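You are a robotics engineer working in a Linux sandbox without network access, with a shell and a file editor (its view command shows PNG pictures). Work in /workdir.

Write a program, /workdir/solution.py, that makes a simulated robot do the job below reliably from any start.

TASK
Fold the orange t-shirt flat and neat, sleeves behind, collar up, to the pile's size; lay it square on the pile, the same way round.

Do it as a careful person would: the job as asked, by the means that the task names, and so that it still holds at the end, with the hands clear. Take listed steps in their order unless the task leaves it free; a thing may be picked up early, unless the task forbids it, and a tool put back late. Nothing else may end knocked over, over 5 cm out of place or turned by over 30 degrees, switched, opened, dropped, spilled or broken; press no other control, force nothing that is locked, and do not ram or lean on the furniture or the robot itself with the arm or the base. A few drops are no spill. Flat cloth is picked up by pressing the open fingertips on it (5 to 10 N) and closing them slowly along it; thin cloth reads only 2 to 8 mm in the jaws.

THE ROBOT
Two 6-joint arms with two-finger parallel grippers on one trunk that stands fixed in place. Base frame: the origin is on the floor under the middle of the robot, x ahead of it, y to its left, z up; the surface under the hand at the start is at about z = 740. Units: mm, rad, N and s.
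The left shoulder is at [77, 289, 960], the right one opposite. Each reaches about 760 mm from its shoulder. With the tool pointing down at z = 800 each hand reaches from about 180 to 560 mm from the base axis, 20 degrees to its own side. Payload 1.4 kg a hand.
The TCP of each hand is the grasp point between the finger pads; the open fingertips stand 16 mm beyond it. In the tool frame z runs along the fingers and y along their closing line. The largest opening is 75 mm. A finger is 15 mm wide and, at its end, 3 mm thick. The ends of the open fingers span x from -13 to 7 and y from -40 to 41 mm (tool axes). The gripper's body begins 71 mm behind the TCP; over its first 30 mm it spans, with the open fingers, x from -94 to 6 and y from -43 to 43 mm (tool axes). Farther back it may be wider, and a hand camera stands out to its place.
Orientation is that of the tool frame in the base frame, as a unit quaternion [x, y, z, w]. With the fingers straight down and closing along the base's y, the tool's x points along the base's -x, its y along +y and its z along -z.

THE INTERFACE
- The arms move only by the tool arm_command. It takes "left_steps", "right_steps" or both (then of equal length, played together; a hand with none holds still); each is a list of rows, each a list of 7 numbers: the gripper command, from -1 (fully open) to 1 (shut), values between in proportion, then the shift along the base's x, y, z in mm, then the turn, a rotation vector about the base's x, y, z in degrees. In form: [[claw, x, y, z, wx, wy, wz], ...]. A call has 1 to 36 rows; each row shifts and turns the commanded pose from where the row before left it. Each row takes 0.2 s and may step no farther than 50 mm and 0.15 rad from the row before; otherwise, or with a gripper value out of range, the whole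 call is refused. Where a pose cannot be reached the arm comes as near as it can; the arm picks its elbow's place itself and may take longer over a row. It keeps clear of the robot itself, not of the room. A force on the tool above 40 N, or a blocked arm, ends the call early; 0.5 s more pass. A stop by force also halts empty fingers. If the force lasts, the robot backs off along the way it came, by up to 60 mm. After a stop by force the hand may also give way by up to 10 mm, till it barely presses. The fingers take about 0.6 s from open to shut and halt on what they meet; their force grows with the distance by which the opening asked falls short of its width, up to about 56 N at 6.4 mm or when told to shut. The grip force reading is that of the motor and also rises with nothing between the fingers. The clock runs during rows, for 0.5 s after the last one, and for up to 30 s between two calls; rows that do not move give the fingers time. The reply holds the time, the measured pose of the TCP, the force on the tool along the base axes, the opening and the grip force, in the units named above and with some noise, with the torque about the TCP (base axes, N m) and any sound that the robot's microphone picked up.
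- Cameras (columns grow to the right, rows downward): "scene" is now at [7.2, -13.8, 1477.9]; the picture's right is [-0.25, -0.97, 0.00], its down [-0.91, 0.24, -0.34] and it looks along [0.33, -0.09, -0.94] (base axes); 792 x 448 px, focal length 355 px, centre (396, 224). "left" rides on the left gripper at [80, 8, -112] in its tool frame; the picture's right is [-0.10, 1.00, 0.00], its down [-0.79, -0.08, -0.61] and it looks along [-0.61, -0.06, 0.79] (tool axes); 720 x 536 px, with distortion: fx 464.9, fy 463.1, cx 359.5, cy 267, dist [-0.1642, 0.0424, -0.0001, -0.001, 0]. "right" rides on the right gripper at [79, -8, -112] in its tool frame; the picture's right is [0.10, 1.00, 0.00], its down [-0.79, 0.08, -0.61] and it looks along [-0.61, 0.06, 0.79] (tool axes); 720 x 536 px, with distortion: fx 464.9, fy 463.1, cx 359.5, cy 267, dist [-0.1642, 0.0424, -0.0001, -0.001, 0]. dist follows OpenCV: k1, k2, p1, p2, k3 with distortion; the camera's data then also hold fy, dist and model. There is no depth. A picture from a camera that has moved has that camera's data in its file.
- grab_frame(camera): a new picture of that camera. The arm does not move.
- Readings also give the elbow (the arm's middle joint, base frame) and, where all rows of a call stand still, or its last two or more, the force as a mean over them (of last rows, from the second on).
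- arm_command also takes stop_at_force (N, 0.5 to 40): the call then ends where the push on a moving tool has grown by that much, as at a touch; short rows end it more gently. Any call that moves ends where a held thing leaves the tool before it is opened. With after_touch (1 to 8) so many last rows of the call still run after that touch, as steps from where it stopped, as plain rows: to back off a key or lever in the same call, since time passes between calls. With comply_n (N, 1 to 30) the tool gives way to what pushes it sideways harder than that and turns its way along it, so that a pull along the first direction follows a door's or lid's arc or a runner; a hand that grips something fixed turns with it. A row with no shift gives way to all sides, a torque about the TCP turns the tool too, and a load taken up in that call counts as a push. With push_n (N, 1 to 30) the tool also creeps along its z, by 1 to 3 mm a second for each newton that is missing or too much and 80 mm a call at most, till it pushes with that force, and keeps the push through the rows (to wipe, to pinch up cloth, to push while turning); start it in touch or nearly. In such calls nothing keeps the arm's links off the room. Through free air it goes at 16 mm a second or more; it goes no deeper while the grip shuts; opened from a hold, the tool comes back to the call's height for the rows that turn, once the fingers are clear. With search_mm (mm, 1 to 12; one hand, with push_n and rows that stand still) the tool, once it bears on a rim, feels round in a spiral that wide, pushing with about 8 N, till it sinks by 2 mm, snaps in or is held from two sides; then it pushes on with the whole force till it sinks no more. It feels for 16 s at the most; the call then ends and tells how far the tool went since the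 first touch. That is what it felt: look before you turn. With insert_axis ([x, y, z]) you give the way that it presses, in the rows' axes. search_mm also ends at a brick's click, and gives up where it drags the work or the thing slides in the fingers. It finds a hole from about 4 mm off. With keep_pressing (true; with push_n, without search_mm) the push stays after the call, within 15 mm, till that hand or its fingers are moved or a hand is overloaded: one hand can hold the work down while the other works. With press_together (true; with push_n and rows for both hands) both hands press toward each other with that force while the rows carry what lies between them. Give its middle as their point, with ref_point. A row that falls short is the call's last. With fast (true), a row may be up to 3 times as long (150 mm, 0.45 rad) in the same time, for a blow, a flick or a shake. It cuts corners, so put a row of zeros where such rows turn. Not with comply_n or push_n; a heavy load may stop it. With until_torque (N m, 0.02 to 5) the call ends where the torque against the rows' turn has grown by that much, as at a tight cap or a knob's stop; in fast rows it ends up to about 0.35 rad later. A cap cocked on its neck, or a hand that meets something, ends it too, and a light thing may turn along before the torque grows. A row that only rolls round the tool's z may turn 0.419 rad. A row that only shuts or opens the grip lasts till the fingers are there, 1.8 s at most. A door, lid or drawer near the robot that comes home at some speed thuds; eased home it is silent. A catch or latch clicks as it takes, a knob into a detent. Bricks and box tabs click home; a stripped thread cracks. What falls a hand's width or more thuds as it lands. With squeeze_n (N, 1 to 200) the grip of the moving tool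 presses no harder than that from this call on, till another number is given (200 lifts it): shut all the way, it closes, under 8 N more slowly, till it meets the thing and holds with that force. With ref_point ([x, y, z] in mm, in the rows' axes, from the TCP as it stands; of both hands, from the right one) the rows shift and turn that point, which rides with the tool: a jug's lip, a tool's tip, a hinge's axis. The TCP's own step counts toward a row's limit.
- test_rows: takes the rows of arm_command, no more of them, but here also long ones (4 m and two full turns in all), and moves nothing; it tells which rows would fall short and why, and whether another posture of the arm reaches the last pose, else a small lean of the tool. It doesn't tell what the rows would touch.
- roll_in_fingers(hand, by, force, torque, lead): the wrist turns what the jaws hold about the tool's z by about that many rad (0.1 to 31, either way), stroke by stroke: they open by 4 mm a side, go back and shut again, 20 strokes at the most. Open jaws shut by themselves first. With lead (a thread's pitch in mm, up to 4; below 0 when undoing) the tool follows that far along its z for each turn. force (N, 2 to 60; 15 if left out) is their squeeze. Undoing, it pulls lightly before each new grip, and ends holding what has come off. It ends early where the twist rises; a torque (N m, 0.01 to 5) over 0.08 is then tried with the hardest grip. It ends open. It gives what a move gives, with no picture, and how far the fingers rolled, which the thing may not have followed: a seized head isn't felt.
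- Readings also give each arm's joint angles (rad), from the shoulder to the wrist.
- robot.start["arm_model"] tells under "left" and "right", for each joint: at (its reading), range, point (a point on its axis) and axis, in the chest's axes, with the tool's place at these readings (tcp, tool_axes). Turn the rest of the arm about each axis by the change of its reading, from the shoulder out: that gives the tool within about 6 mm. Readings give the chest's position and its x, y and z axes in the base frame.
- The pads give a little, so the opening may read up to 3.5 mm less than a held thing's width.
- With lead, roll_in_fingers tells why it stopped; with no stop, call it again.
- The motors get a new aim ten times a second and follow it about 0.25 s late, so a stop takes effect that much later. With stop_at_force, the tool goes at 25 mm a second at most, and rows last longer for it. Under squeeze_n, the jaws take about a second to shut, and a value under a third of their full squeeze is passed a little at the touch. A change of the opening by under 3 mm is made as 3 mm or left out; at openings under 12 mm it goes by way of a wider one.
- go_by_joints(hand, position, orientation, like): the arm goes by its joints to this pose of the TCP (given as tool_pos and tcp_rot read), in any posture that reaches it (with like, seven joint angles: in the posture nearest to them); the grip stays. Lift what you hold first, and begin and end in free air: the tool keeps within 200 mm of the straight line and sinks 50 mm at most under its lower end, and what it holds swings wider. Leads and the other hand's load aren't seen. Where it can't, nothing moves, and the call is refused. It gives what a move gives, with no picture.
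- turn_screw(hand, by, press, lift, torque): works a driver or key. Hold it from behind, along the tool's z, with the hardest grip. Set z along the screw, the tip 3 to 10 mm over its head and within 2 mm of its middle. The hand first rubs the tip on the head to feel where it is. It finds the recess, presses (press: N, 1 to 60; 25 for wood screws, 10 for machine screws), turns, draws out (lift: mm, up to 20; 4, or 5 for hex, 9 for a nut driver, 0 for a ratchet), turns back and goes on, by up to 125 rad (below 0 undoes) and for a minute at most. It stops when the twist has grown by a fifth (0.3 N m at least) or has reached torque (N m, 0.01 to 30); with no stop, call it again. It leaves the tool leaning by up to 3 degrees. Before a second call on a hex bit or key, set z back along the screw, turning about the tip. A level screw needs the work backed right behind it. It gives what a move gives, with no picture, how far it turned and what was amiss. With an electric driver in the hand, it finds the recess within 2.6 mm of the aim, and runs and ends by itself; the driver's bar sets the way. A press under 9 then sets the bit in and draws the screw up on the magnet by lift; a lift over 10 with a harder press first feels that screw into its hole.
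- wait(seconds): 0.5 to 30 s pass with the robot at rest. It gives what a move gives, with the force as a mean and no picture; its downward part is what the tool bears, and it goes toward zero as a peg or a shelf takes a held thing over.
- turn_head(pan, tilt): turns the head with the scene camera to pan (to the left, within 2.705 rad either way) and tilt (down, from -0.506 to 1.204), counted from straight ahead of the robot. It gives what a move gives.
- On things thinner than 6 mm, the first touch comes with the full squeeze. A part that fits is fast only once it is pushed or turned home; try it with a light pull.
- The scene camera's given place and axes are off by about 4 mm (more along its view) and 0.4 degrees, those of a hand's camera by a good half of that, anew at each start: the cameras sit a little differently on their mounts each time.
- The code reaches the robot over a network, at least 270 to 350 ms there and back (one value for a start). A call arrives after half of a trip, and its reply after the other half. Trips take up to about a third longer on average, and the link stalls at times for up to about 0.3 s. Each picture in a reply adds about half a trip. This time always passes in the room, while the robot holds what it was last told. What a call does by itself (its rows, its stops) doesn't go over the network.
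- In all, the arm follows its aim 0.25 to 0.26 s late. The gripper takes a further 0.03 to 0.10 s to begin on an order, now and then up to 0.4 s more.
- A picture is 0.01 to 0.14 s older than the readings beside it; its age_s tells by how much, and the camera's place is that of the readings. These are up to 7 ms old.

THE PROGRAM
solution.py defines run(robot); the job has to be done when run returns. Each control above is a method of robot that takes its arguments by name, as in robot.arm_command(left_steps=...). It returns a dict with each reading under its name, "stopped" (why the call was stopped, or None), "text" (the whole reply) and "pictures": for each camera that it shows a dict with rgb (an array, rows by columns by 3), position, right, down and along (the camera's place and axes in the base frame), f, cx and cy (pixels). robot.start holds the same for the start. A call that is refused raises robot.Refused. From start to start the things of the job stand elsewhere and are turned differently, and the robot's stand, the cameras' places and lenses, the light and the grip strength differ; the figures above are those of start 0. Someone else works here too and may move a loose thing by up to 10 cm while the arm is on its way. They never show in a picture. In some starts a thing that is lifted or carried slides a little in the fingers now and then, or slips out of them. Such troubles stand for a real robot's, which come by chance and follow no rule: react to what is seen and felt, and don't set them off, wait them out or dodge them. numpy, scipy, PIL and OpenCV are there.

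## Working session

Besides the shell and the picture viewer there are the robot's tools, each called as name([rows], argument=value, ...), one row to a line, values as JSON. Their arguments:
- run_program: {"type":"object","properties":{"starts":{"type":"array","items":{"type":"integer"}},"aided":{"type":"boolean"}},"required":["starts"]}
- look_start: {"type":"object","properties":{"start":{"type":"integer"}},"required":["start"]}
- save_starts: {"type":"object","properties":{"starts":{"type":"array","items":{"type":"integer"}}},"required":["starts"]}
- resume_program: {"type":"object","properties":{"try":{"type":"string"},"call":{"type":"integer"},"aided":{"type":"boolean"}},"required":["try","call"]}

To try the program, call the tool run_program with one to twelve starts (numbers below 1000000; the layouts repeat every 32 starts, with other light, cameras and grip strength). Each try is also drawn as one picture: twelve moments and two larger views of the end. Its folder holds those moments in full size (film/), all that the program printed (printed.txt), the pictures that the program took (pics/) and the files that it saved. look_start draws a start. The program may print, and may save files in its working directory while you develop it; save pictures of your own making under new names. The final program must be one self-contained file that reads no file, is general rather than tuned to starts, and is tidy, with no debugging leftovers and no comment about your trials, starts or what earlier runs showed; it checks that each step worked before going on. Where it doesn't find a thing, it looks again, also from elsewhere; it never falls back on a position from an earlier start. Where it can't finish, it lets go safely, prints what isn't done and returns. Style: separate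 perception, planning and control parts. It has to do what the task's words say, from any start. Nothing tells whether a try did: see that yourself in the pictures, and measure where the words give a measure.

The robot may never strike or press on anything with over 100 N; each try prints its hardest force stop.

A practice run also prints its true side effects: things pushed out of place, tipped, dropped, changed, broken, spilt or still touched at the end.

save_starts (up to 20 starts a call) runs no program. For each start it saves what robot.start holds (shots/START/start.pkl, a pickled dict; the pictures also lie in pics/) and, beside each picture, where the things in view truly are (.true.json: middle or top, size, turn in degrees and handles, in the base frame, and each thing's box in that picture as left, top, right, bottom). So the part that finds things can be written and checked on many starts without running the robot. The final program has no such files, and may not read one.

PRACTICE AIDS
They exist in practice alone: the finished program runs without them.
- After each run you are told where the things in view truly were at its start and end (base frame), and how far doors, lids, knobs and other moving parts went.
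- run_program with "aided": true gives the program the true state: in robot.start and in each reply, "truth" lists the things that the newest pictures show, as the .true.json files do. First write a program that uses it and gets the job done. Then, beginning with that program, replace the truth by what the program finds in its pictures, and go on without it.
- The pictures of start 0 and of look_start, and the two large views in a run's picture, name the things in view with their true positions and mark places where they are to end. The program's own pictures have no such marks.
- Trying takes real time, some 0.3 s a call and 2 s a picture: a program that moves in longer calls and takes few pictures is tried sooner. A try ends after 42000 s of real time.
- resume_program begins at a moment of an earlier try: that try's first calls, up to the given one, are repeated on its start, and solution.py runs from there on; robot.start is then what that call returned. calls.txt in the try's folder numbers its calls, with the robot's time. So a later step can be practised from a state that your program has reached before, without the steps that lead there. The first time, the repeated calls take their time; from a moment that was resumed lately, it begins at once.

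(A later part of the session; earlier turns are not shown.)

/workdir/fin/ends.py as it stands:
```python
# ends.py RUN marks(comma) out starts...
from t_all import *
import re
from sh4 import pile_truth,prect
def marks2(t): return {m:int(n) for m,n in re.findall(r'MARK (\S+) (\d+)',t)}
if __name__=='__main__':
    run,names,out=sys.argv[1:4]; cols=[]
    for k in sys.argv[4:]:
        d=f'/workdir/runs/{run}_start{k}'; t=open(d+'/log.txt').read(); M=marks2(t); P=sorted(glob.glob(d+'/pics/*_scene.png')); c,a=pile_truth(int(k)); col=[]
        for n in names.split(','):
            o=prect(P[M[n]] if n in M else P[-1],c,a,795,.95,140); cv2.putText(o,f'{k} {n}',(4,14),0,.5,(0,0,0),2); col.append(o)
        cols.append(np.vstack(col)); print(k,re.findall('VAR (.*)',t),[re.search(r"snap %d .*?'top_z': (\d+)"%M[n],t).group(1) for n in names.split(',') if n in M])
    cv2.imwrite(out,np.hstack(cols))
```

```bash
cd /workdir/fin; cat c_plan.py d_ctl.py
```

```text
# ---------------------------------------------------------------- planning

SIDE_GRIPS = {"left": 0.905, "right": 0.06}     # along the shirt, as parts of its length
SIDE_TILTS = {"left": 0.0, "right": 2.0}        # against the sag of the wrist, so that both fingertips bear
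SIDE_OPENING = 45.0
HALF_OPENING = 72.0
FLAP_OVERLAP = 14.0

# How far inward and how high each hand goes to fold the first side under.
FIRST_WAYS = {"left": ((4, 22), (92, 120), (205, 155), (102, 81), (14, 20), (-22, 10)),
              "right": ((4, 22), (85, 108), (190, 140), (95, 73), (14, 20), (-22, 10))}

# A pose of the fingertips, the opening there and the length of the rows that lead to it. None means as before.
Key = namedtuple("Key", "tip tool opening step", defaults=(None, None, 45.0))


class Arm:
    """Closed-form reach test of one arm, with its dimensions taken from the arm model."""

    def __init__(self, model, chest):
        point = np.array(model["point"]) + chest
        axis = np.array(model["axis"])
        tool = np.array(model["tool_axes"]).T
        self.base = point[0, :2]
        self.shoulder = np.array([np.linalg.norm(point[1, :2] - self.base), point[1, 2]])
        self.upper = np.linalg.norm(point[3] - point[1])
        self.fore = np.linalg.norm(point[4] - point[3])
        wrist = point[6] + axis[6] * np.dot(point[5] - point[6], axis[6])
        self.link = np.linalg.norm(wrist - point[4])
        self.wrist = tool.T @ (wrist - np.array(model["tcp"]) - chest)
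        bend = math.acos(np.dot(point[3] - point[1], point[4] - point[3]) / self.upper / self.fore)
        self.elbow_offset = model["at"][3] - bend
        self.pitch_limit = model["range"][4][1] - 0.08

    def heading(self, point):
        return math.degrees(math.atan2(point[1] - self.base[1], point[0] - self.base[0]))

    def reaches(self, tip, tool):
        wrist = tip + tool @ (self.wrist - TIP)
        out = wrist[:2] - self.base
        radius = np.linalg.norm(out)
        pitch = math.atan2(tool[:2, 2] @ out / radius, tool[2, 2]) % (2 * math.pi)
        r = radius - self.link * math.sin(pitch) - self.shoulder[0]
        z = wrist[2] - self.link * math.cos(pitch) - self.shoulder[1]
        cos_bend = (r * r + z * z - self.upper ** 2 - self.fore ** 2) / (2 * self.upper * self.fore)
        if not -0.96 < cos_bend < 0.88:
            return False
        bend = math.acos(cos_bend)
        shoulder = math.atan2(r, z) - math.atan2(self.fore * math.sin(bend), self.upper + self.fore * cos_bend)
        return abs(pitch - shoulder - bend - self.elbow_offset) < self.pitch_limit

    def leaned(self, tip, tool, axis=None):
        """The tool orientation nearest to the given one, leaning outward, that reaches the tip; or None."""
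        side = np.array([tip[1] - self.base[1], self.base[0] - tip[0], 0.0])
        axis = side if axis is None or axis @ side == 0 else axis * np.sign(axis @ side)
        candidates = (turn(axis, lean) @ tool for lean in range(70))
        return next((candidate for candidate in candidates if self.reaches(tip, candidate)), None)

    def level_tool(self, tip, yaw):
        """Fingers down, leaning no more than the reach needs, if possible with both fingertips at one height."""
        tool = pointing_down(yaw)
        leaned = self.leaned(tip + 15 * UP, tool, tool[:, 1])
        if leaned is None or leaned[2, 2] > -math.cos(math.radians(35)):
            leaned = self.leaned(tip + 15 * UP, tool)
        return tool if leaned is None else leaned

    def sink(self, tip, force):
        """How far the aim must lie under a surface for this soft arm to press on it with that force."""
        radius = np.linalg.norm(tip[:2] - self.base)
        return float(np.clip(force / 0.7 * (radius / 290.0) ** 1.4, 7.0, 32.0))


def work_place(table_edge, pile):
    """Where the shirt's hem is to lie for folding: collar to the left, on the table, clear of the pile."""
    left_most = max(pile.frame(u, pile.width / 2)[1] for u in (0, pile.length))
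    return Frame((max(402.0, table_edge + 160), max(-185.0, left_most + 62)), 94)


def lies_at(shirt, goal):
    return abs(wrapped(shirt.frame.angle - 90)) < 13 and np.linalg.norm(shirt.frame.origin - goal.origin) < 85


def plan_turn(arms, shirt, goal):
    """Keys that press on two points of the shirt and slide it, flat and taut, to the frame goal."""
    start = shirt.frame
    points, yaws = {}, {}
    for hand, v, x, span, twist in (("left", 0.435, 605, (0.6, 0.7), 45), ("right", -0.315, 262, (0.125, 0.29), 100)):
        u = (x - start(0, v * shirt.width)[0]) / max(start.u[0], 0.5)
        points[hand] = np.array([np.clip(u, span[0] * shirt.length, span[1] * shirt.length), v * shirt.width])
        yaws[hand] = arms[hand].heading(start(*points[hand])) - twist
    middle = np.mean(list(points.values()), axis=0)
    keys = {hand: [] for hand in HANDS}
    for part in np.linspace(0, 1, 7):
        frame = start.toward(goal, part, shirt.length / 2)
        for hand, point in points.items():
            tip = frame(*(point + 6 * part * (point - middle) / np.linalg.norm(point - middle)))
            tool = pointing_down(yaws[hand] + wrapped(frame.angle - start.angle))
            keys[hand].append(Key(tip - arms[hand].sink(tip, 6.0) * UP, tool, 0.0, 32.0 if part else 11.0))
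    return keys


def strip_widths(shirt, pile):
    """Width between the side folds at each hand.

    It is the pile's at the chest. Half way down, the two flaps just overlap, so that one pinch takes them both.
    """
    chest, middle = pile.width - 2, shirt.width / 2 - FLAP_OVERLAP
    slope = (chest - middle) / (0.85 - 0.48)
    return {hand: middle + slope * (SIDE_GRIPS[hand] - 0.48) for hand in HANDS}


def plan_first_side(shirt, pile):
    """The fold line's distance from the centre line at each hand, and the hands' ways.

    At the shoulder the line lies a little farther out, to keep the sleeve clear of the second fold.
    """
    widths = strip_widths(shirt, pile)
    return {"left": widths["left"] / 2 + 5, "right": widths["right"] / 2 - 2}, FIRST_WAYS


def plan_second_side(shirt, pile, first_fold):
    """The same for the second side. It makes up for the first, and goes no farther than the cloth between allows."""
    lines, ways = {}, {}
    for (hand, width), back in zip(strip_widths(shirt, pile).items(), (0, 12)):
        folded = np.polyval(first_fold, SIDE_GRIPS[hand] * shirt.length)
        lines[hand] = float(np.clip(width - folded, width / 2 - 8, width / 2 + 8))
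        span = lines[hand] + folded - SIDE_OPENING / 2
        ways[hand] = ((2, 22), (0.65 * span, 0.78 * span), (span + back + 14, span + 16), (span + back - 2, span + 2),
                      (back + 12, 20), (back - 6, 10))
    return lines, ways


def side_spot(arm, hand, frame, u, v):
    """The pose in which a hand pinches the shirt's side at (u, v)."""
    tip = frame(u, v)
    tool = arm.level_tool(tip, frame.angle - (180 if hand == "left" else 0))
    return Key(tip, tool @ turn([1, 0, 0], SIDE_TILTS[hand]), SIDE_OPENING)


def plan_side_fold(grips, tools, inward, ways):
    """Keys that lift the pinched line over the shirt till the flap hangs free, and lay it back on the flap.

    The hands keep the line between them taut.
    """
    apart = math.dist(grips["left"][:2], grips["right"][:2]) + 9
    along = np.cross(inward, UP)
    along *= np.sign(along @ (grips["left"] - grips["right"]))
    keys = {hand: [] for hand in HANDS}
    for i, points in enumerate(zip(*(ways[hand] for hand in HANDS))):
        left, right = (at_height(grips[hand], height) + over * inward for hand, (over, height) in zip(HANDS, points))
        gap = (left - right) @ along
        more = math.sqrt(apart ** 2 - math.dist(left, right) ** 2 + gap ** 2) - gap
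        for hand, tip in zip(HANDS, (left + more / 2 * along, right - more / 2 * along)):
            keys[hand].append(Key(tip, None if i else tools[hand], None, 40.0 if i < 3 else 30.0))
    return keys


def half_line(strip):
    """The (u, v) at which to pinch the strip: where its flaps overlap, with the collar's half a little longer."""
    middle = strip.middle.mean()
    return strip.length / 2 - 9, middle + float(np.clip(0.8 * (middle - strip.centre), -10, 10))


class Laying:
    """Keys that draw the doubled shirt, hanging from the hand, over the pile from its far end.

    far and near are how much to the left of the pile's middle the hand passes over its two ends.
    """

    def __init__(self, arm, centre, tool, hanging):
        self.centre, self.hanging = centre, hanging
        self.grip = 27 - hanging / 2        # the u at which the draw ends, short of the pile's near edge
        yaw = max(centre.angle - 90, arm.heading(centre(self.grip - 25, 0)) - 112)
        self.tool = turn(UP, yaw - yaw_of(tool)) @ tool

    def key(self, u, v, height, step):
        """Close to the trunk the hand leans away from it."""
        tip = self.centre(u, v, PILE_HEIGHT + height)
        return Key(tip, turn(self.centre.v, np.interp(tip[0], [193, 215], [22, 0])) @ self.tool, None, step)

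    def above(self, far):
        return self.key(1.07 * self.hanging, far, self.hanging + 55, 35.0)

    def aside(self):
        """Out of the camera's view of the pile, the shirt hanging clear of it."""
        return Key(at_height((230, -490), PILE_HEIGHT + self.hanging + 55), self.tool, None, 35.0)

    def draw(self, far, near):
        return [self.key(1.02 * self.hanging, far, self.hanging - 5, 25.0),
                self.key(0.26 * self.hanging, (far + near) / 2, 0.51 * self.hanging, 28.0),
                self.key(self.grip, near, 35, 25.0)]

    def lift(self, near):
        return [self.key(0.26 * self.hanging, near, 0.61 * self.hanging, 35.0),
                self.key(0.66 * self.hanging, near, self.hanging + 25, 35.0)]

    def set_down(self, overhang, near):
        """Pulls the collar, which overhangs the pile's far edge, home and lowers the fold."""
        return self.key(self.grip - float(np.clip(overhang, 12, 45)), near, 20, 15.0)


# ---------------------------------------------------------------- control

HEAD_POSES = ((-0.1, 1.1), (-0.45, 1.0), (0.25, 1.0))
PINCH_TILTS = (0.0, 4.0, -4.0, 8.0, -8.0, 0.0)


class Eyes:
    """Turns the head and takes the pictures."""

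    def __init__(self, robot):
        self.robot = robot
        self.head = None
        self.face(HEAD_POSES[0])

    def face(self, pose):
        if pose != self.head:
            self.robot.turn_head(pan=pose[0], tilt=pose[1])
            self.head = pose

    def picture(self, camera):
        return self.robot.grab_frame(camera=camera)["pictures"][camera]

    def search(self, finder, height):
        """What the finder makes of the scene, if need be with the head turned elsewhere, and the last view."""
        for pose in HEAD_POSES:
            self.face(pose)
            view = View(self.picture("scene"), height)
            found = finder(view)
            if found is not None:
                break
        return found, view

    def find(self, name, finder, height):
        found, view = self.search(finder, height)
        if found is None:
            raise Setback(name + " is not seen")
        return found, view

    def has_moved(self, earlier, colour):
        return View(self.picture("scene"), earlier.height).shift_since(earlier, colour) > 2500


class Hands:
    """Moves the fingertips of one or both hands through key poses."""

    def __init__(self, robot):
        self.robot = robot
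        self.reading = robot.start
        chest = np.array(self.reading["chest position"])
        self.arms = {hand: Arm(self.reading["arm_model"][hand], chest) for hand in HANDS}
        self.aim = {hand: Key(*self.pose(hand), min(self.width(hand), FULL_OPENING)) for hand in HANDS}
        self.unsure = set()     # hands whose aim was taken from a reading under load

    def pose(self, hand):
        tool = Rotation.from_quat(self.reading[hand + "_tcp_rot"]).as_matrix()
        return np.array(self.reading[hand + "_tool_pos"], float) + tool @ TIP, tool

    def width(self, hand):
        return float(self.reading[hand + "_width"])

    def holds(self, hand):
        return self.aim[hand].opening == 0 and self.width(hand) >= 1.3

    def adopt(self, hand):
        self.aim[hand] = Key(*self.pose(hand), self.aim[hand].opening)

    def reachable(self, hand, key):
        tool = self.arms[hand].leaned(key.tip, key.tool)
        return key if tool is None else key._replace(tool=tool)

    def between(self, starts, goals):
        """Evenly spaced poses from starts to goals."""
        turns = {hand: rotvec(goal.tool @ starts[hand].tool.T) for hand, goal in goals.items()}
        count = max(max(math.ceil(np.linalg.norm(goal.tip - starts[hand].tip) / goal.step - 1e-6),
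                        math.ceil(np.linalg.norm(turns[hand]) / 0.135), 1) for hand, goal in goals.items())
        return [{hand: self.reachable(hand, Key(
            (1 - part) * starts[hand].tip + part * goal.tip,
            cv2.Rodrigues(part * turns[hand])[0] @ starts[hand].tool,
            (1 - part) * starts[hand].opening + part * goal.opening)) for hand, goal in goals.items()}
            for part in np.arange(1, count + 1) / count]

    @staticmethod
    def rows(starts, goals):
        """One row for each hand, or as many equal ones as the limits of a row ask for."""
        steps = {hand: (goal.tip - goal.tool @ TIP - starts[hand].tip + starts[hand].tool @ TIP,
                        rotvec(goal.tool @ starts[hand].tool.T)) for hand, goal in goals.items()}
        count = max(max(math.ceil(np.linalg.norm(shift) / 49.5), math.ceil(np.linalg.norm(spin) / 0.148), 1)
                    for shift, spin in steps.values())
        return [{hand: [float(np.clip(1 - 2 * goals[hand].opening / FULL_OPENING, -1, 1)),
                        *map(float, shift / count), *map(float, np.degrees(spin / count))]
                 for hand, (shift, spin) in steps.items()}] * count

    def move(self, keys):
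        """Plays the keys (a list for each hand). False if a stop or a row that fell short cut the move off."""
        poses, last = [], self.aim
        for step in zip(*keys.values()):
            goals = {hand: self.reachable(hand, Key(
                key.tip, last[hand].tool if key.tool is None else key.tool,
                last[hand].opening if key.opening is None else key.opening, key.step))
                for hand, key in zip(keys, step)}
            poses += self.between(last, goals)
            last = goals
        while poses:
            rows, aim = [], dict(self.aim)
            while poses and len(rows) + len(more := self.rows(aim, poses[0])) <= 36:
                rows += more
                aim.update(poses.pop(0))
            self.reading = self.robot.arm_command(**{hand + "_steps": [row[hand] for row in rows] for hand in keys})
            self.aim = aim
            if self.reading["stopped"] or "out of reach" in self.reading["text"]:
                for hand in keys:
                    self.adopt(hand)
                self.unsure.update(keys)
                return False
        return True

    def go(self, keys, holding=False):
        """Like move, but after a cut it carries on to the keys that are left. False if held cloth is lost."""
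        while True:
            whole = self.move(keys)
            if holding and not all(map(self.holds, keys)):
                return False
            hand, own = next(iter(keys.items()))
            nearest = int(np.argmin([np.linalg.norm(key.tip - self.aim[hand].tip) for key in own]))
            if whole or nearest == len(own) - 1:
                return True
            keys = {hand: own[nearest + 1:] for hand, own in keys.items()}

    def carry(self, hand, keys):
        if not self.go({hand: keys}, holding=True):
            raise Setback("the shirt slipped out of the fingers")

    def hover(self, spots, way=85.0, height=20.0):
        """Brings the fingertips from above to just over the spots (a Key for each hand)."""
        return self.move({hand: [spot._replace(tip=spot.tip + way * UP, step=50.0),
                                 spot._replace(tip=spot.tip + height * UP, step=35.0)]
                          for hand, spot in spots.items()})

    def rise(self, hands, heights):
        self.go({hand: [Key(at_height(self.aim[hand].tip, height)) for height in heights] for hand in hands})

    def stroke(self, hand, spot, shift, force, tilt):
        """Keys that press the open fingertips on the spot and shut them slowly, the hand moving by shift meanwhile.

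        The aim is tipped against the way the soft arm gives. It bobs a little, since a row that stands still
        would wait for the fingers.
        """
        arm = self.arms[hand]
        sink, outward = arm.sink(spot.tip, force), Frame(arm.base, arm.heading(spot.tip))
        tool = turn(outward.v, 0.095 * sink - 0.08 * shift @ outward.u) @ spot.tool @ turn([1, 0, 0], tilt)
        low = spot.tip + (self.aim[hand].tip - self.pose(hand)[0]) * [0.6, 0.6, 0.0] - sink * UP
        openings = [spot.opening, *np.arange(spot.opening - 7, 9, -7), 0.0, 0.0, 0.0]
        return [Key(low, tool, spot.opening, 11.0)] + [
            Key(low + shift * (1 - opening / spot.opening) - 1.2 * (-1) ** i * UP, tool, opening)
            for i, opening in enumerate(openings)]

    def pinch(self, spots, shift, force, wanted, least):
        """Pinches up the cloth till the jaws read the wanted thickness of all its plies, or in the end the least.

        A hand that misses a ply strokes the cloth smooth again and tries another tilt.
        """
        for tilt, enough in zip(PINCH_TILTS, np.linspace(wanted, least, len(PINCH_TILTS))):
            if not self.hover(spots, way=45.0):
                continue
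            strokes = {hand: self.stroke(hand, spot, shift, force, tilt) for hand, spot in spots.items()}
            self.move({hand: keys[:1] for hand, keys in strokes.items()})
            self.move({hand: keys[1:] for hand, keys in strokes.items()})
            spots = {hand: spot for hand, spot in spots.items() if not enough <= self.width(hand) < 16}
            if not spots:
                return
            self.move({hand: strokes[hand][:0:-1] + [spot._replace(tip=spot.tip + 20 * UP, step=15.0)]
                       for hand, spot in spots.items()})
        raise Setback("the cloth could not be pinched up")

    def release(self, hands, sweep, opening=30.0):
        """Opens the fingers and lifts them off; each hand sweeps its tuck of cloth flat on the way."""
        keys = {}
        for hand in hands:
            tip = self.aim[hand].tip.copy()
            tip[2] = max(tip[2], self.pose(hand)[0][2] - 6)
            keys[hand] = [Key(tip + part * sweep + height * UP, None, opening)
                          for part, height in ((0.1, 1.5), (0.4, 3), (0.7, 5), (0.9, 12), (1, 25), (1, 50), (1, 98))]
        self.go(keys)

    def park(self, hands=HANDS):
        """Takes the hands out of the camera's view of the table."""
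        ways = {"left": at_height((380, 340), 150), "right": at_height((320, -330), 190)}
        places = {"left": Key(at_height((280, 490), 160), pointing_down(-45), None, 50.0),
                  "right": Key(at_height((215, -490), 210), pointing_down(20), None, 50.0)}
        self.go({hand: [Key(ways[hand], pointing_down(np.clip(yaw_of(self.aim[hand].tool), -70, 70)), None, 50.0),
                        places[hand]] for hand in hands})
        for hand in self.unsure.intersection(hands):
            self.adopt(hand)
        self.unsure.difference_update(hands)

    def withdraw(self):
        """Lowers and lets go of whatever the hands hold, and takes them away."""
        for hand in filter(self.holds, HANDS):
            self.rise([hand], [min(self.aim[hand].tip[2] - TABLE_Z, PILE_HEIGHT + 20)])
            self.release([hand], np.zeros(3))
        low = [hand for hand in HANDS if self.aim[hand].tip[2] < TABLE_Z + 90]
        if low:
            self.rise(low, [110])
        self.park()
```

```bash
cd /workdir/fin; cat e_job.py; cat x1.py; cat t_wr2.py; cat xdev.py
```

```text
# ---------------------------------------------------------------- the job

TRIES = 3
TOLERANCE = 25.0        # of the folded shirt's size and edges


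class Job:
    """The steps of the job. Each begins with a look and ends with one that checks it."""

    def __init__(self, robot):
        self.eyes = Eyes(robot)
        self.hands = Hands(robot)
        self.arms = self.hands.arms
        self.bias = {hand: np.zeros(2) for hand in HANDS}
        self.shirt = self.pile = self.pile_view = None

    def do(self):
        """Folds the shirt and lays it on the pile; returns what is measured of it there."""
        self.hands.park()
        self.persist(self.fold_first_side, "the shirt is not folded")
        self.persist(self.fold_second_side, "only one side of the shirt is folded")
        self.persist(self.lay_on_pile, "the shirt is not folded in half and laid on the pile")
        return self.persist(self.measure, "the shirt is not known to lie neatly on the pile")

    def persist(self, step, undone):
        setbacks = []
        for _ in range(TRIES):
            try:
                return step()
            except Setback as setback:
                setbacks.append(str(setback))
                self.hands.withdraw()
        raise Unfinished(f"{undone} ({'; '.join(dict.fromkeys(setbacks))})")

    def see_pile(self):
        self.pile, self.pile_view = self.eyes.find("the pile", find_pile, PILE_HEIGHT - 8)
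        if abs(self.pile.frame.angle) > 70:
            raise Setback("the pile is turned too far for the hand to lay the shirt the same way round")

    def see_shirt(self):
        self.shirt, view = self.eyes.find("the spread-out shirt", lambda view: find_shirt(view, self.shirt), 2)
        return view

    def see_half_folded(self):
        return self.eyes.find("the shirt with one side folded", lambda view: find_half_folded(view, self.shirt), 4)

    def see_strip(self):
        return self.eyes.find("the shirt with both sides folded", lambda view: find_strip(view, self.shirt), 8)

    def expect_still(self, view):
        if self.eyes.has_moved(view, "orange"):
            raise Setback("the shirt was moved")

    def for_hand(self, hand, frame):
        """A frame from the scene view, where this hand finds it."""
        return Frame(frame.origin[:2] + self.bias[hand], frame.angle)

    def sight(self, spots, view, outline, across=None):
        """Hovers over the spots and renews the hands' biases from the cloth's edge (a straight one: across it)."""
        self.hands.hover(spots, height=25.0)
        self.expect_still(view)
        for hand, spot in spots.items():
            for again in (False, True):
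                if again:
                    self.hands.hover({hand: spot}, way=45.0, height=45.0)
                bias = hand_bias(self.eyes.picture(hand), max(view.height, 3), self.hands.pose(hand)[0], outline,
                                 self.bias[hand])
                if bias is not None:
                    change = bias - self.bias[hand]
                    self.bias[hand] += change if across is None else across * (change @ across)
                    break

    def place_shirt(self):
        """Slides the shirt to where both hands reach its sides; returns the view of it there."""
        view = self.see_shirt()
        goal = work_place(view.near_edge(), self.pile)
        for _ in range(TRIES):
            if lies_at(self.shirt, goal):
                return view
            keys = plan_turn(self.arms, self.shirt, goal)
            if self.hands.hover({hand: own[0]._replace(tip=at_height(own[0].tip, 0)) for hand, own in keys.items()}):
                self.expect_still(view)
                self.hands.go(keys)
            self.hands.rise(HANDS, (2, 20, 95))
            self.hands.park()
            view = self.see_shirt()
        if not lies_at(self.shirt, goal):
            raise Setback("the shirt could not be slid round")
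        return view

    def fold_side(self, view, frame, outline, side, lines, ways):
        """Folds the side at +v (side 1) or at -v (side -1) under."""
        def spots(points):
            return {hand: side_spot(self.arms[hand], hand, self.for_hand(hand, frame), u, side * v)
                    for hand, (u, v) in points.items()}

        length, inward = self.shirt.length, -side * frame.v
        self.sight(spots({"left": (length - 35, 72), "right": (32, self.shirt.width / 2 - 25)}), view, outline)
        grips = spots({hand: (SIDE_GRIPS[hand] * length, lines[hand]) for hand in HANDS})
        self.hands.pinch(grips, 20 * inward, force=9.0, wanted=2.45, least=2.45)
        keys = plan_side_fold({hand: self.hands.pose(hand)[0] for hand in HANDS},
                              {hand: grips[hand].tool for hand in HANDS}, inward, ways)
        if not self.hands.go(keys, holding=True):
            self.hands.go({hand: own[-1:] for hand, own in keys.items()})
        self.hands.release(HANDS, -18 * inward)
        self.hands.park()

    def fold_first_side(self):
        self.see_pile()
        view, shirt = self.place_shirt(), self.shirt
        self.fold_side(view, shirt.frame, shirt.frame.placed(shirt.outline), 1, *plan_first_side(shirt, self.pile))
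        self.see_half_folded()

    def fold_second_side(self):
        half, view = self.see_half_folded()
        self.fold_side(view, half.frame, half.outline, -1, *plan_second_side(self.shirt, self.pile, half.fold))
        self.see_strip()

    def pick_up(self, strip, view):
        """Lifts the strip by its middle, so that it hangs doubled; returns the tool's axes and the hanging length."""
        u, v = half_line(strip)
        frame = self.for_hand("right", strip.frame)
        tool = self.arms["right"].level_tool(frame(u, 0, 2), frame.angle - 90)
        self.sight({"right": Key(frame(u, strip.width / 2 - 35, 8), tool, HALF_OPENING)}, view, strip.outline,
                   across=frame.v[:2])
        spot = Key(self.for_hand("right", strip.frame)(u, v, 2), tool, HALF_OPENING)
        self.hands.pinch({"right": spot}, np.zeros(3), force=10.0, wanted=7.1, least=5.6)
        grip, hanging = self.hands.pose("right")[0], strip.length - u - 33
        self.hands.carry("right", [Key(at_height(grip, 40), tool, None, 25.0),
                                   Key(at_height(grip, hanging + 95) + 15 * frame.u, tool, None, 35.0)])
        return tool, hanging

    def bring_over_pile(self, tool, hanging):
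        """Carries the hanging shirt over the pile's far end; returns the frame in the pile's middle and the plan."""
        for _ in range(TRIES):
            centre = self.pile.frame.moved(self.pile.length / 2, 0)
            laying = Laying(self.arms["right"], self.for_hand("right", centre), tool, hanging)
            self.hands.carry("right", [laying.above(0.0)])
            if not self.eyes.has_moved(self.pile_view, "blue"):
                return centre, laying
            self.hands.carry("right", [laying.aside()])
            self.see_pile()
        raise Setback("the pile does not stay in its place")

    def lay_on_pile(self):
        """Draws the shirt over the pile, and anew with a correction while it is seen to lie askew."""
        self.see_pile()
        strip, view = self.see_strip()
        centre, laying = self.bring_over_pile(*self.pick_up(strip, view))
        far = near = 0.0
        for attempt in range(TRIES):
            if attempt:
                self.hands.carry("right", laying.lift(near) + [laying.above(far)])
            self.hands.carry("right", laying.draw(far, near))
            draped, _ = self.eyes.search(lambda seen: find_draped(seen, centre, laying.grip, strip), PILE_HEIGHT + 14)
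            reach, collar, fold = draped or Draped(self.pile.length / 2 + 20, 0.0, 0.0)
            near -= float(np.clip(fold, -20, 20))
            if abs(collar) < 9 and abs(fold) < 15:
                break
            far -= float(np.clip(collar, -35, 35))
        self.hands.go({"right": [laying.set_down(reach - self.pile.length / 2 - 2, near)]})
        self.hands.release(["right"], -30 * centre.u, opening=36.0)
        self.hands.park(["right"])

    def measure(self):
        pile = self.pile
        package, _ = self.eyes.find(
            "the folded shirt", lambda view: find_oblong(view.outline(view.orange), pile.frame.angle), PILE_HEIGHT + 20)
        misses = edge_misses(package, pile)
        longer, wider = misses[:2] + misses[2:]
        found = (f"against the pile its length differs by {longer:.0f} mm, its width by {wider:.0f} mm, its edges by "
                 f"up to {np.abs(misses).max():.0f} mm and its direction by "
                 f"{wrapped(package.frame.angle - pile.frame.angle):.0f} degrees")
        if max(abs(longer), abs(wider), *np.abs(misses)) > TOLERANCE:
            raise Unfinished("the shirt does not lie neatly on the pile: " + found)
        return found


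def run(robot):
    job = Job(robot)
    try:
        print("The shirt is folded and lies on the pile:", job.do())
    except Unfinished as unfinished:
        print("Not done:", unfinished)
    except robot.Refused as refusal:
        print("Not done: the folding was broken off, as the robot refused a call:", refusal)
        with contextlib.suppress(robot.Refused):
            job.hands.withdraw()
def spread(j,frame,u,v,opening,force,shift=0.):
    H=j.hands; arm=j.arms['right']; tip=frame(u,v,PILE_HEIGHT+16); spot=Key(tip,arm.level_tool(tip,frame.angle),opening)
    H.hover({'right':spot},way=55.,height=32.)
    low=H.stroke('right',spot,np.zeros(3),force,0.)[0]
    H.move({'right':[low]})
    ops=[*np.arange(opening+7,72,7),75.,75.,75.]
    keys=[Key(low.tip+shift*frame.v*(o-opening)/(75-opening)-1.2*(-1)**i*UP,None,o) for i,o in enumerate(ops)]
    H.move({'right':keys})
    H.move({'right':[Key(at_height(keys[-1].tip,PILE_HEIGHT+40),None,None,15.),Key(at_height(keys[-1].tip,PILE_HEIGHT+75))]})
def package(j,name):
    mark(j,name); return j.eyes.find('p',lambda v:find_oblong(v.outline(v.orange),j.pile.frame.angle),PILE_HEIGHT+20)[0]
def run(robot):
    j=Job(Spy(robot))
    try:
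        j.hands.park()
        for step in (j.fold_first_side,j.fold_second_side,j.lay_on_pile): j.persist(step,step.__name__)
        k=layout(j); i=ORDER.index(k) if k in ORDER else 0
        force,opening=((4.,14.),(8.,14.),(4.,34.),(8.,34.))[i%4]; log('VAR',k,force,opening)
        p=package(j,'e0'); f=j.for_hand('right',p.frame)
        for part in (.72,.45): spread(j,f,part*p.length,0,opening,force)
        j.hands.park(['right']); p=package(j,'e1'); f=j.for_hand('right',p.frame)
        spread(j,f,.16*p.length,0,opening,force)
        j.hands.park(['right']); p=package(j,'e2'); f=j.for_hand('right',p.frame)
        for side in (1,-1): spread(j,f,.4*p.length,side*8,opening,force,side*(75-opening)/2*.8)
        j.hands.park(['right']); p=package(j,'e3')
    except (Unfinished,Setback) as e: print('unfinished',e)
ORDER=[3,11,1,7,0,2,4,6,10,9,30,28]
from ends import *
def emblem(view,o):
    u,v=np.arange(0.22*o.length,0.72*o.length,1.0),np.arange(-55.0,56.0,1.0)
    image=view.patch(o.frame,u,v); r,g,b=cv2.split(image); ratio=b/(r+1)
    white=ratio>np.percentile(ratio,[40,95]).mean()
    px=contour(white,400)
    if px is None: return 0,0,0,0
    return u[px[:,0]].mean(),v[px[:,1]].mean(),np.ptp(px[:,1])/np.ptp(px[:,0]),np.ptp(px[:,1])
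def wrinkles(view,package):
    u=np.arange(0.2*package.length,0.74*package.length,2.0); v=np.arange(-58.0,59.0,2.0)
    image=view.patch(package.frame,u,v); r,g,b=cv2.split(image)
    plain=colours(image)[0]&(b/r<np.median(b/r)+0.1)
    plain=cv2.erode(opened(plain,7),square(3))
    shade=np.log(r+g+1); slope=cv2.Sobel(cv2.GaussianBlur(shade,(0,0),1.0),cv2.CV_32F,1,0)/8*plain
    score=cv2.GaussianBlur(np.abs(cv2.blur(slope,(1,7))),(0,0),3)*100
    i,j=np.unravel_index(score.argmax(),score.shape)
    return score.max(),u[i],v[j]
items=[]
for d in sorted(sum((glob.glob(f'/workdir/runs/{r}_start*') for r in ('020','021','022','023')),[])):
    P=sorted(glob.glob(d+'/pics/*_scene.png'))
    if len(P)<9 or ('022' in d and len(P)<14): continue
    i=marks2(open(d+'/log.txt').read())['e0'] if '023_' in d else -1
    pile=find_pile(View(load(P[1]),34)); v=View(load(P[i]),62); pk=find_oblong(v.outline(v.orange),pile.frame.angle)
    s,u0,v0=wrinkles(v,pk); e=emblem(v,pk)
    im=v.patch(pk.frame,np.arange(235,-8,-1.4),np.arange(100,-100,-1.4)).astype('u1')[...,::-1].copy()
    cv2.circle(im,(int((100-v0)/1.4),int((235-u0)/1.4)),6,(255,0,0),1); cv2.putText(im,f"{d[15:17]}:{d.split('start')[1]} {s:.1f} {e[2]:.2f} {e[3]}",(1,10),0,.38,(0,0,0),1); items.append((max(s/2.4,(1-e[2])/.12),im))
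ims=[im for _,im in sorted(items,key=lambda t:-t[0])]
while len(ims)%9: ims.append(ims[0]*0)
cv2.imwrite('/tmp/a.png',np.vstack([np.hstack(ims[i:i+9]) for i in range(0,len(ims),9)]))


import time,sys
np.set_printoptions(precision=0, suppress=True, linewidth=200)
LOG=open('log.txt','w')
def log(*a): print(*a,file=LOG,flush=True)
class Spy:
    def __init__(s,r): s.r=r; s.n=0; s.job=None
    def __getattr__(s,k): return getattr(s.r,k)
    def who(s):
        f=sys._getframe(2); names=[]
        while f and len(names)<2:
            if f.f_code.co_name not in('go','move','carry','picture','search','find','persist'): names.append(f.f_code.co_name)
            f=f.f_back
        return '<'.join(names)
    def arm_command(s,**k):
        L=s.r.arm_command(**k); o=f"t={L['time']:.1f} {s.who()}({len(next(iter(k.values())))}) {L['stopped'] or ''}"
        for h in HANDS:
            if h+'_steps' in k:
                R=Rotation.from_quat(L[h+'_tcp_rot']).as_matrix(); o+=f" | {h[0]} {np.array(L[h+'_tool_pos'])+R@TIP} F{np.array(L[h+'_ft_force'])} w{L[h+'_width']}"
        log(o,*[l for l in L['text'].split('\n') if 'reach' in l]); return L
    def grab_frame(s,camera):
        o=s.r.grab_frame(camera=camera)
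        if camera=='scene':
            s.n+=1; log('snap',s.n,s.who(),[{k:t[k] for k in t if k in('corners','own_corners','neck','top_z','centre','lies_open')} for t in o.get('truth') or [] if 'orange' in t['name']])
        return o
def mark(j,name): log('MARK',name,j.eyes.robot.n+1)
PILES={0: (303, -463), 1: (368, -380), 2: (395, -276), 3: (407, -243), 4: (435, -399), 5: (482, -393), 6: (299, -353), 7: (515, -362), 8: (443, -500), 9: (343, -400), 10: (342, -426), 11: (503, -341), 12: (363, -308), 13: (293, -383), 14: (390, -400), 15: (437, -388), 16: (321, -301), 17: (331, -351), 18: (405, -476), 19: (302, -484), 20: (411, -372), 21: (414, -378), 22: (321, -323), 23: (519, -370), 24: (413, -346), 25: (324, -404), 26: (390, -316), 27: (394, -336), 28: (447, -328), 29: (373, -344), 30: (341, -361), 31: (403, -401)}
def layout(j):
    c=j.pile.frame(j.pile.length/2,0)[:2]; return min(PILES,key=lambda k:np.linalg.norm(c-PILES[k]))
```

```bash
cd /workdir/fin; ls /workdir/runs | tail -15; cat stages.py ends.py truec.py fill.py fake3.py; cat ../dev/sh4.py
```

```text
022_start73
022_start74
022_start75
023_start28
023_start30
023_start41
023_start64
023_start65
023_start66
023_start67
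023_start68
023_start70
023_start71
023_start74
023_start75
# stages.py RUN starts: turned / one side / strip / draped / end, rectified
from t_all import *
def stages(run,k):
    P=sorted(glob.glob(f'/workdir/runs/{run}_start{k}/pics/*_scene.png')); C=[load(p) for p in P]
    s0=find_shirt(View(C[2],2),None); o={'pile':find_pile(View(C[1],34))}; s=None
    for i,c in enumerate(C[3:],3):
        if 'half' not in o:
            t=find_shirt(View(c,2),s0)
            if t and abs(t.frame.angle-90)<15 and ('turned' not in o or np.linalg.norm(t.frame.origin-s.frame.origin)>15): o['turned']=i; s=t; continue
            if s and (h:=find_half_folded(View(c,4),s)) and not t: o['half']=i; o['H']=h
        elif 'strip' not in o:
            if (st:=find_strip(View(c,8),s)): o['strip']=i; o['S']=st
    o['shirt']=s; o['C']=C
    return o
if __name__=='__main__':
    run=sys.argv[1]; rows=[]
    for k in sys.argv[2:]:
        o=stages(run,k); C=o['C']; s=o['shirt']; z=1.45; u=np.arange(470,-20,-z); ims=[]
        ims.append(View(C[o['turned']],2).patch(s.frame,u,np.arange(200,-200,-z)))
        ims.append(View(C[o['half']],4).patch(o['H'].frame,u,np.arange(125,-125,-z)))
        ims.append(View(C[o['strip']],8).patch(o['S'].frame,u,np.arange(115,-115,-z)))
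        p=o['pile']; e=[View(C[i],56).patch(p.frame,np.linspace(270,-40,len(u)//2),np.linspace(125,-125,136)) for i in(-2,-1)]
        ims.append(np.vstack(e+[np.zeros((len(u)%2,136,3))]))
        im=np.hstack(ims).astype('u1')[...,::-1].copy(); cv2.putText(im,k,(4,20),0,.7,(0,0,0),2); rows.append(im)
        print(k,'A',np.polyval(o['H'].fold,[400,26]),'mid',o['S'].middle,'chest',o['S'].chest,'print %.0f'%o['S'].centre)
    if len(rows)%2: rows.append(rows[0]*0)
    cv2.imwrite('/tmp/a.png',np.vstack([np.hstack(rows[i:i+2]) for i in range(0,len(rows),2)]))
# ends.py RUN marks(comma) out starts...
from t_all import *
import re
from sh4 import pile_truth,prect
def marks2(t): return {m:int(n) for m,n in re.findall(r'MARK (\S+) (\d+)',t)}
if __name__=='__main__':
    run,names,out=sys.argv[1:4]; cols=[]
    for k in sys.argv[4:]:
        d=f'/workdir/runs/{run}_start{k}'; t=open(d+'/log.txt').read(); M=marks2(t); P=sorted(glob.glob(d+'/pics/*_scene.png')); c,a=pile_truth(int(k)); col=[]
        for n in names.split(','):
            o=prect(P[M[n]] if n in M else P[-1],c,a,795,.95,140); cv2.putText(o,f'{k} {n}',(4,14),0,.5,(0,0,0),2); col.append(o)
        cols.append(np.vstack(col)); print(k,re.findall('VAR (.*)',t),[re.search(r"snap %d .*?'top_z': (\d+)"%M[n],t).group(1) for n in names.split(',') if n in M])
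    cv2.imwrite(out,np.hstack(cols))
from ends import *
import ast
run,names=sys.argv[1:3]
for k in sys.argv[3:]:
    t=open(f'/workdir/runs/{run}_start{k}/log.txt').read(); M=marks2(t); c,a=pile_truth(int(k)); F=Frame(c,a); o=k
    for n in names.split(','):
        T=ast.literal_eval(re.search(r"snap %d \S+ (.*)"%M[n],t).group(1))[0]; q=F.local(np.array(T['corners']))
        near=q[np.argsort(q[:,0])[:2]]; far=q[np.argsort(q[:,0])[2:]]; near=near[np.argsort(-near[:,1])]; far=far[np.argsort(-far[:,1])]
        o+=f" | {n} fold {near[0]}{near[1]} W{np.linalg.norm(near[0]-near[1]):.0f} far {far[0]}{far[1]} W{np.linalg.norm(far[0]-far[1]):.0f} neck{F.local(np.array(T['neck']))}"
    print(re.sub(r'\.(?=[\] ])','',re.sub(' +',' ',o)))
from ends import *
def fill(o):
    o=o.astype('f4'); (_,(a,b),_)=cv2.minAreaRect(o); return cv2.contourArea(o),cv2.contourArea(o)/a/b,cv2.contourArea(cv2.convexHull(o))/a/b,min(a,b),max(a,b)
if __name__=='__main__':
  run,n=sys.argv[1:3]
  for k in sys.argv[3:]:
    d=f'/workdir/runs/{run}_start{k}'; P=sorted(glob.glob(d+'/pics/*_scene.png'))
    M=marks2(open(d+'/log.txt').read()) if n!='-' else {'-':-1}
    v=View(load(P[1]),34); a=fill(v.outline(v.blue)); v=View(load(P[2]),2); s=fill(v.outline(v.orange))[0]
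    v=View(load(P[M[n]]),62); b=fill(v.outline(v.orange))
    print(k,'pile fill %.2f hull %.2f %.0fx%.0f'%a[1:],'| package fill %.2f hull %.2f %.0fx%.0f'%b[1:],'open %.3f'%(b[0]/s))
# replays an earlier run's pictures by step against the kinematic stand-in
import sys,glob,inspect
sys.path[:0]=['/workdir','/workdir/dev']
from fake import *
import solution as S
from sh3 import marks
class F3(Fake):
    def __init__(s,run,k):
        Fake.__init__(s,k%32); s.d=f'/workdir/runs/{run}_start{k}/'; s.M=marks(open(s.d+'log.txt').read()); s.P=sorted(glob.glob(s.d+'pics/*_scene.png')); s.phase=None; s.calls=0
    def arm_command(s,**k):
        names=[f.function for f in inspect.stack()]; s.calls+=1
        if 'place_shirt' in names and 'park' in names: s.phase='rotated'
        if 'release' in names: s.phase={'rotated':'foldA','foldA':'strip'}.get(s.phase,'end')
        if 'bring_over_pile' in names: s.phase='over'
        if 'lay_on_pile' in names and 'carry' in names and s.phase=='over' and 'bring_over_pile' not in names: s.phase='lay'
        o=Fake.arm_command(s,**k); o['text']=''; return o
    def grab_frame(s,camera):
        s.pic=(s.P[s.M[s.phase][-1] if s.phase else 1] if camera=='scene' else sorted(glob.glob(s.d+'pics/*_right.png'))[1])[:-4]
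        return Fake.grab_frame(s,camera)
for a in sys.argv[2:]:
    f=F3(sys.argv[1],int(a)); S.run(f); print(a,'time',round(f.st['time']),'calls',f.calls)
# end views in the pile's true frame, with the pile's true rectangle
import sys,glob,re,json,math,numpy as np,cv2
from sh3 import marks
def pile_truth(k):
    T=json.load(open(glob.glob(f'/workdir/shots/{k%32}/pics/*scene*.true.json')[0]))['things']; b=[t for t in T if 'blue' in t['name']][0]
    return np.array(b['centre'][:2]),b['yaw']+90
def prect(png,c,ang,z,s=1.,r=150):
    C=json.load(open(png[:-4]+'.json')); im=cv2.imread(png); a=math.radians(ang)
    U,V=np.meshgrid(np.arange(r,-r,-1/s),np.arange(r-20,-r+20,-1/s),indexing='ij')
    X=c[0]+U*math.cos(a)-V*math.sin(a); Y=c[1]+U*math.sin(a)+V*math.cos(a)
    d=np.stack([X,Y,np.full_like(X,z)],-1)-C['position']; w=d@np.array(C['along'])
    o=cv2.remap(im,(C['cx']+C['f']*(d@np.array(C['right']))/w).astype('f4'),(C['cy']+C['f']*(d@np.array(C['down']))/w).astype('f4'),cv2.INTER_CUBIC)
    cv2.rectangle(o,(int((r-20-94.5)*s),int((r-114.5)*s)),(int((r-20+94.5)*s),int((r+114.5)*s)),(255,255,0),1)
    return o
if __name__=='__main__':
    ims=[]
    for run,k,i,z in eval(sys.argv[1]):
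        P=sorted(glob.glob(f'/workdir/runs/{run}_start{k}/pics/*_scene.png')); c,a=pile_truth(k)
        o=prect(P[i],c,a,z,1.2); cv2.putText(o,f'{run}:{k}',(4,16),0,.6,(0,0,0),2); ims.append(o)
    while len(ims)%4: ims.append(ims[0]*0)
    cv2.imwrite(sys.argv[2],np.vstack([np.hstack(ims[i:i+4]) for i in range(0,len(ims),4)]))
```

```bash
cd /workdir/fin; python t_wr2.py; python -c "
import cv2; im=cv2.imread('/tmp/a.png'); print(im.shape)"
```

```text
(870, 1287, 3)
```

View /tmp/a.png

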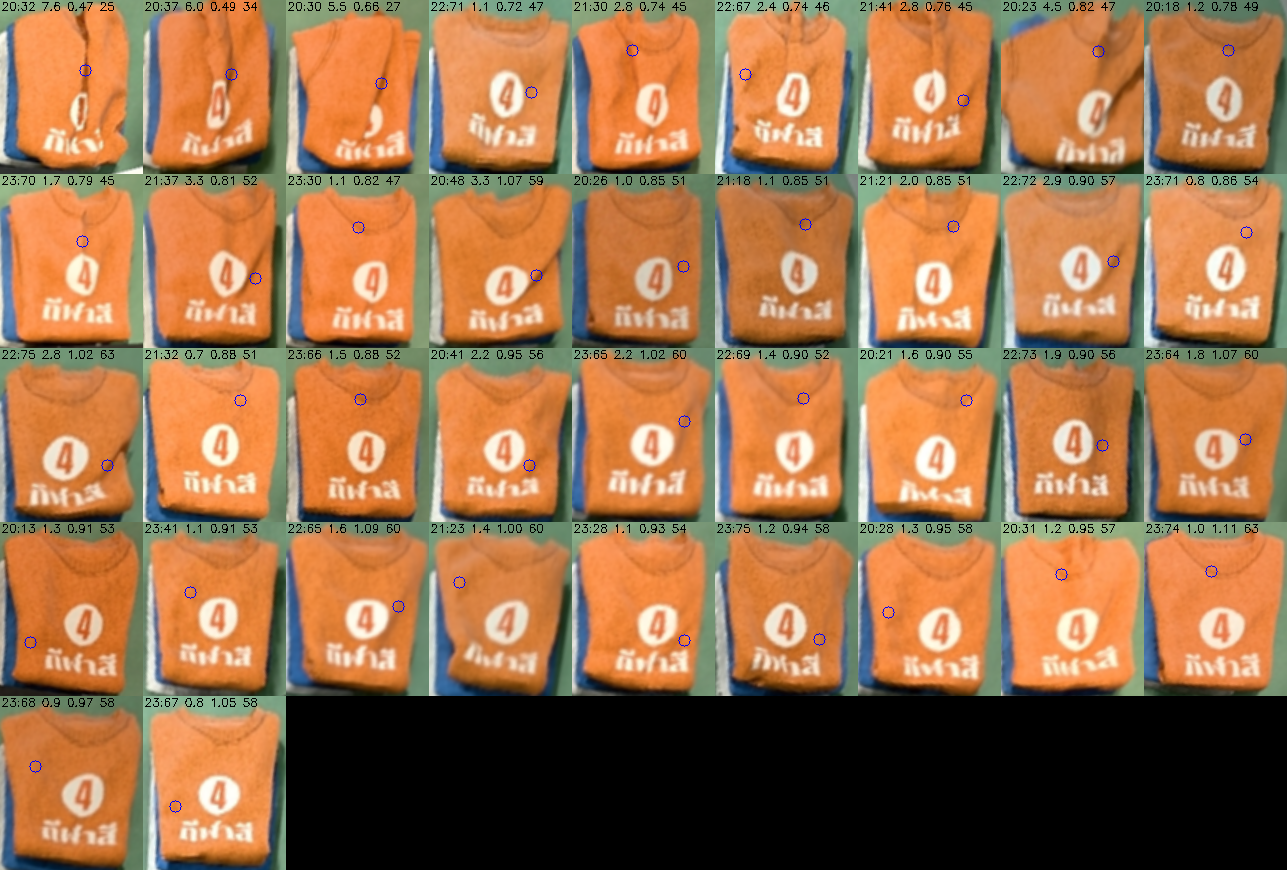

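```bash
cd /workdir/runs/023_start67; ls; cat printed.txt | head -40; grep -n "snap" log.txt | tail -4 | cut -c1-600; cat /workdir/shots/3/pics/*scene*.true.json
```

```text
calls.txt
film
film.png
log.txt
pics
printed.txt
solution.py
56:snap 17 package<run [{'centre': [407.0, -237.0, 796.0], 'corners': [[506.0, -339.0, 791.0], [526.0, -163.0, 786.0], [315.0, -153.0, 800.0], [298.0, -295.0, 787.0]], 'top_z': 818.0, 'own_corners': [[481.0, -269.0, 797.0], [491.0, -238.0, 793.0], [469.0, -199.0, 795.0], [463.0, -301.0, 798.0]], 'lies_open': 0.25, 'neck': [518.0, -262.0, 782.0]}]
67:snap 18 package<run [{'centre': [406.0, -237.0, 795.0], 'corners': [[504.0, -340.0, 791.0], [525.0, -164.0, 787.0], [315.0, -152.0, 798.0], [297.0, -295.0, 786.0]], 'top_z': 817.0, 'own_corners': [[480.0, -269.0, 797.0], [491.0, -239.0, 793.0], [467.0, -198.0, 795.0], [462.0, -301.0, 798.0]], 'lies_open': 0.26, 'neck': [516.0, -262.0, 783.0]}]
74:snap 19 package<run [{'centre': [406.0, -237.0, 795.0], 'corners': [[504.0, -340.0, 791.0], [525.0, -164.0, 787.0], [314.0, -150.0, 792.0], [298.0, -295.0, 784.0]], 'top_z': 811.0, 'own_corners': [[480.0, -269.0, 797.0], [491.0, -239.0, 793.0], [467.0, -198.0, 795.0], [462.0, -301.0, 798.0]], 'lies_open': 0.26, 'neck': [516.0, -262.0, 783.0]}]
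85:snap 20 package<run [{'centre': [405.0, -237.0, 794.0], 'corners': [[495.0, -346.0, 786.0], [525.0, -166.0, 788.0], [314.0, -150.0, 793.0], [298.0, -295.0, 783.0]], 'top_z': 812.0, 'own_corners': [[480.0, -270.0, 797.0], [491.0, -240.0, 793.0], [467.0, -198.0, 795.0], [461.0, -302.0, 798.0]], 'lies_open': 0.26, 'neck': [514.0, -264.0, 783.0]}]
{"time_s": 0.0, "things": [{"name": "orange t-shirt", "centre": [537.0, 82.0, 742.0], "corners": [[642.0, -175.0, 743.0], [662.0, 329.0, 743.0], [313.0, 257.0, 742.0], [299.0, -75.0, 742.0]], "top_z": 748.0, "own_corners": [[313.0, 257.0, 742.0], [299.0, -75.0, 742.0], [642.0, -175.0, 743.0], [662.0, 329.0, 743.0]], "lies_open": 1.0, "neck": [740.0, 73.0, 742.0], "box": [356, 152, 480, 286]}, {"name": "folded blue t-shirt", "centre": [407.0, -243.0, 771.0], "size": [189.0, 229.0, 21.0], "yaw": -99.0, "tilt": 0, "foot_top_z": [761.0, 782.0], "box": [493, 230, 574, 318]}, {"name": "folded white t-shirt", "centre": [405.0, -245.0, 750.0], "size": [189.0, 229.0, 21.0], "yaw": -101.0, "tilt": 0, "foot_top_z": [738.0, 762.0], "box": [487, 271, 549, 321]}]}
```

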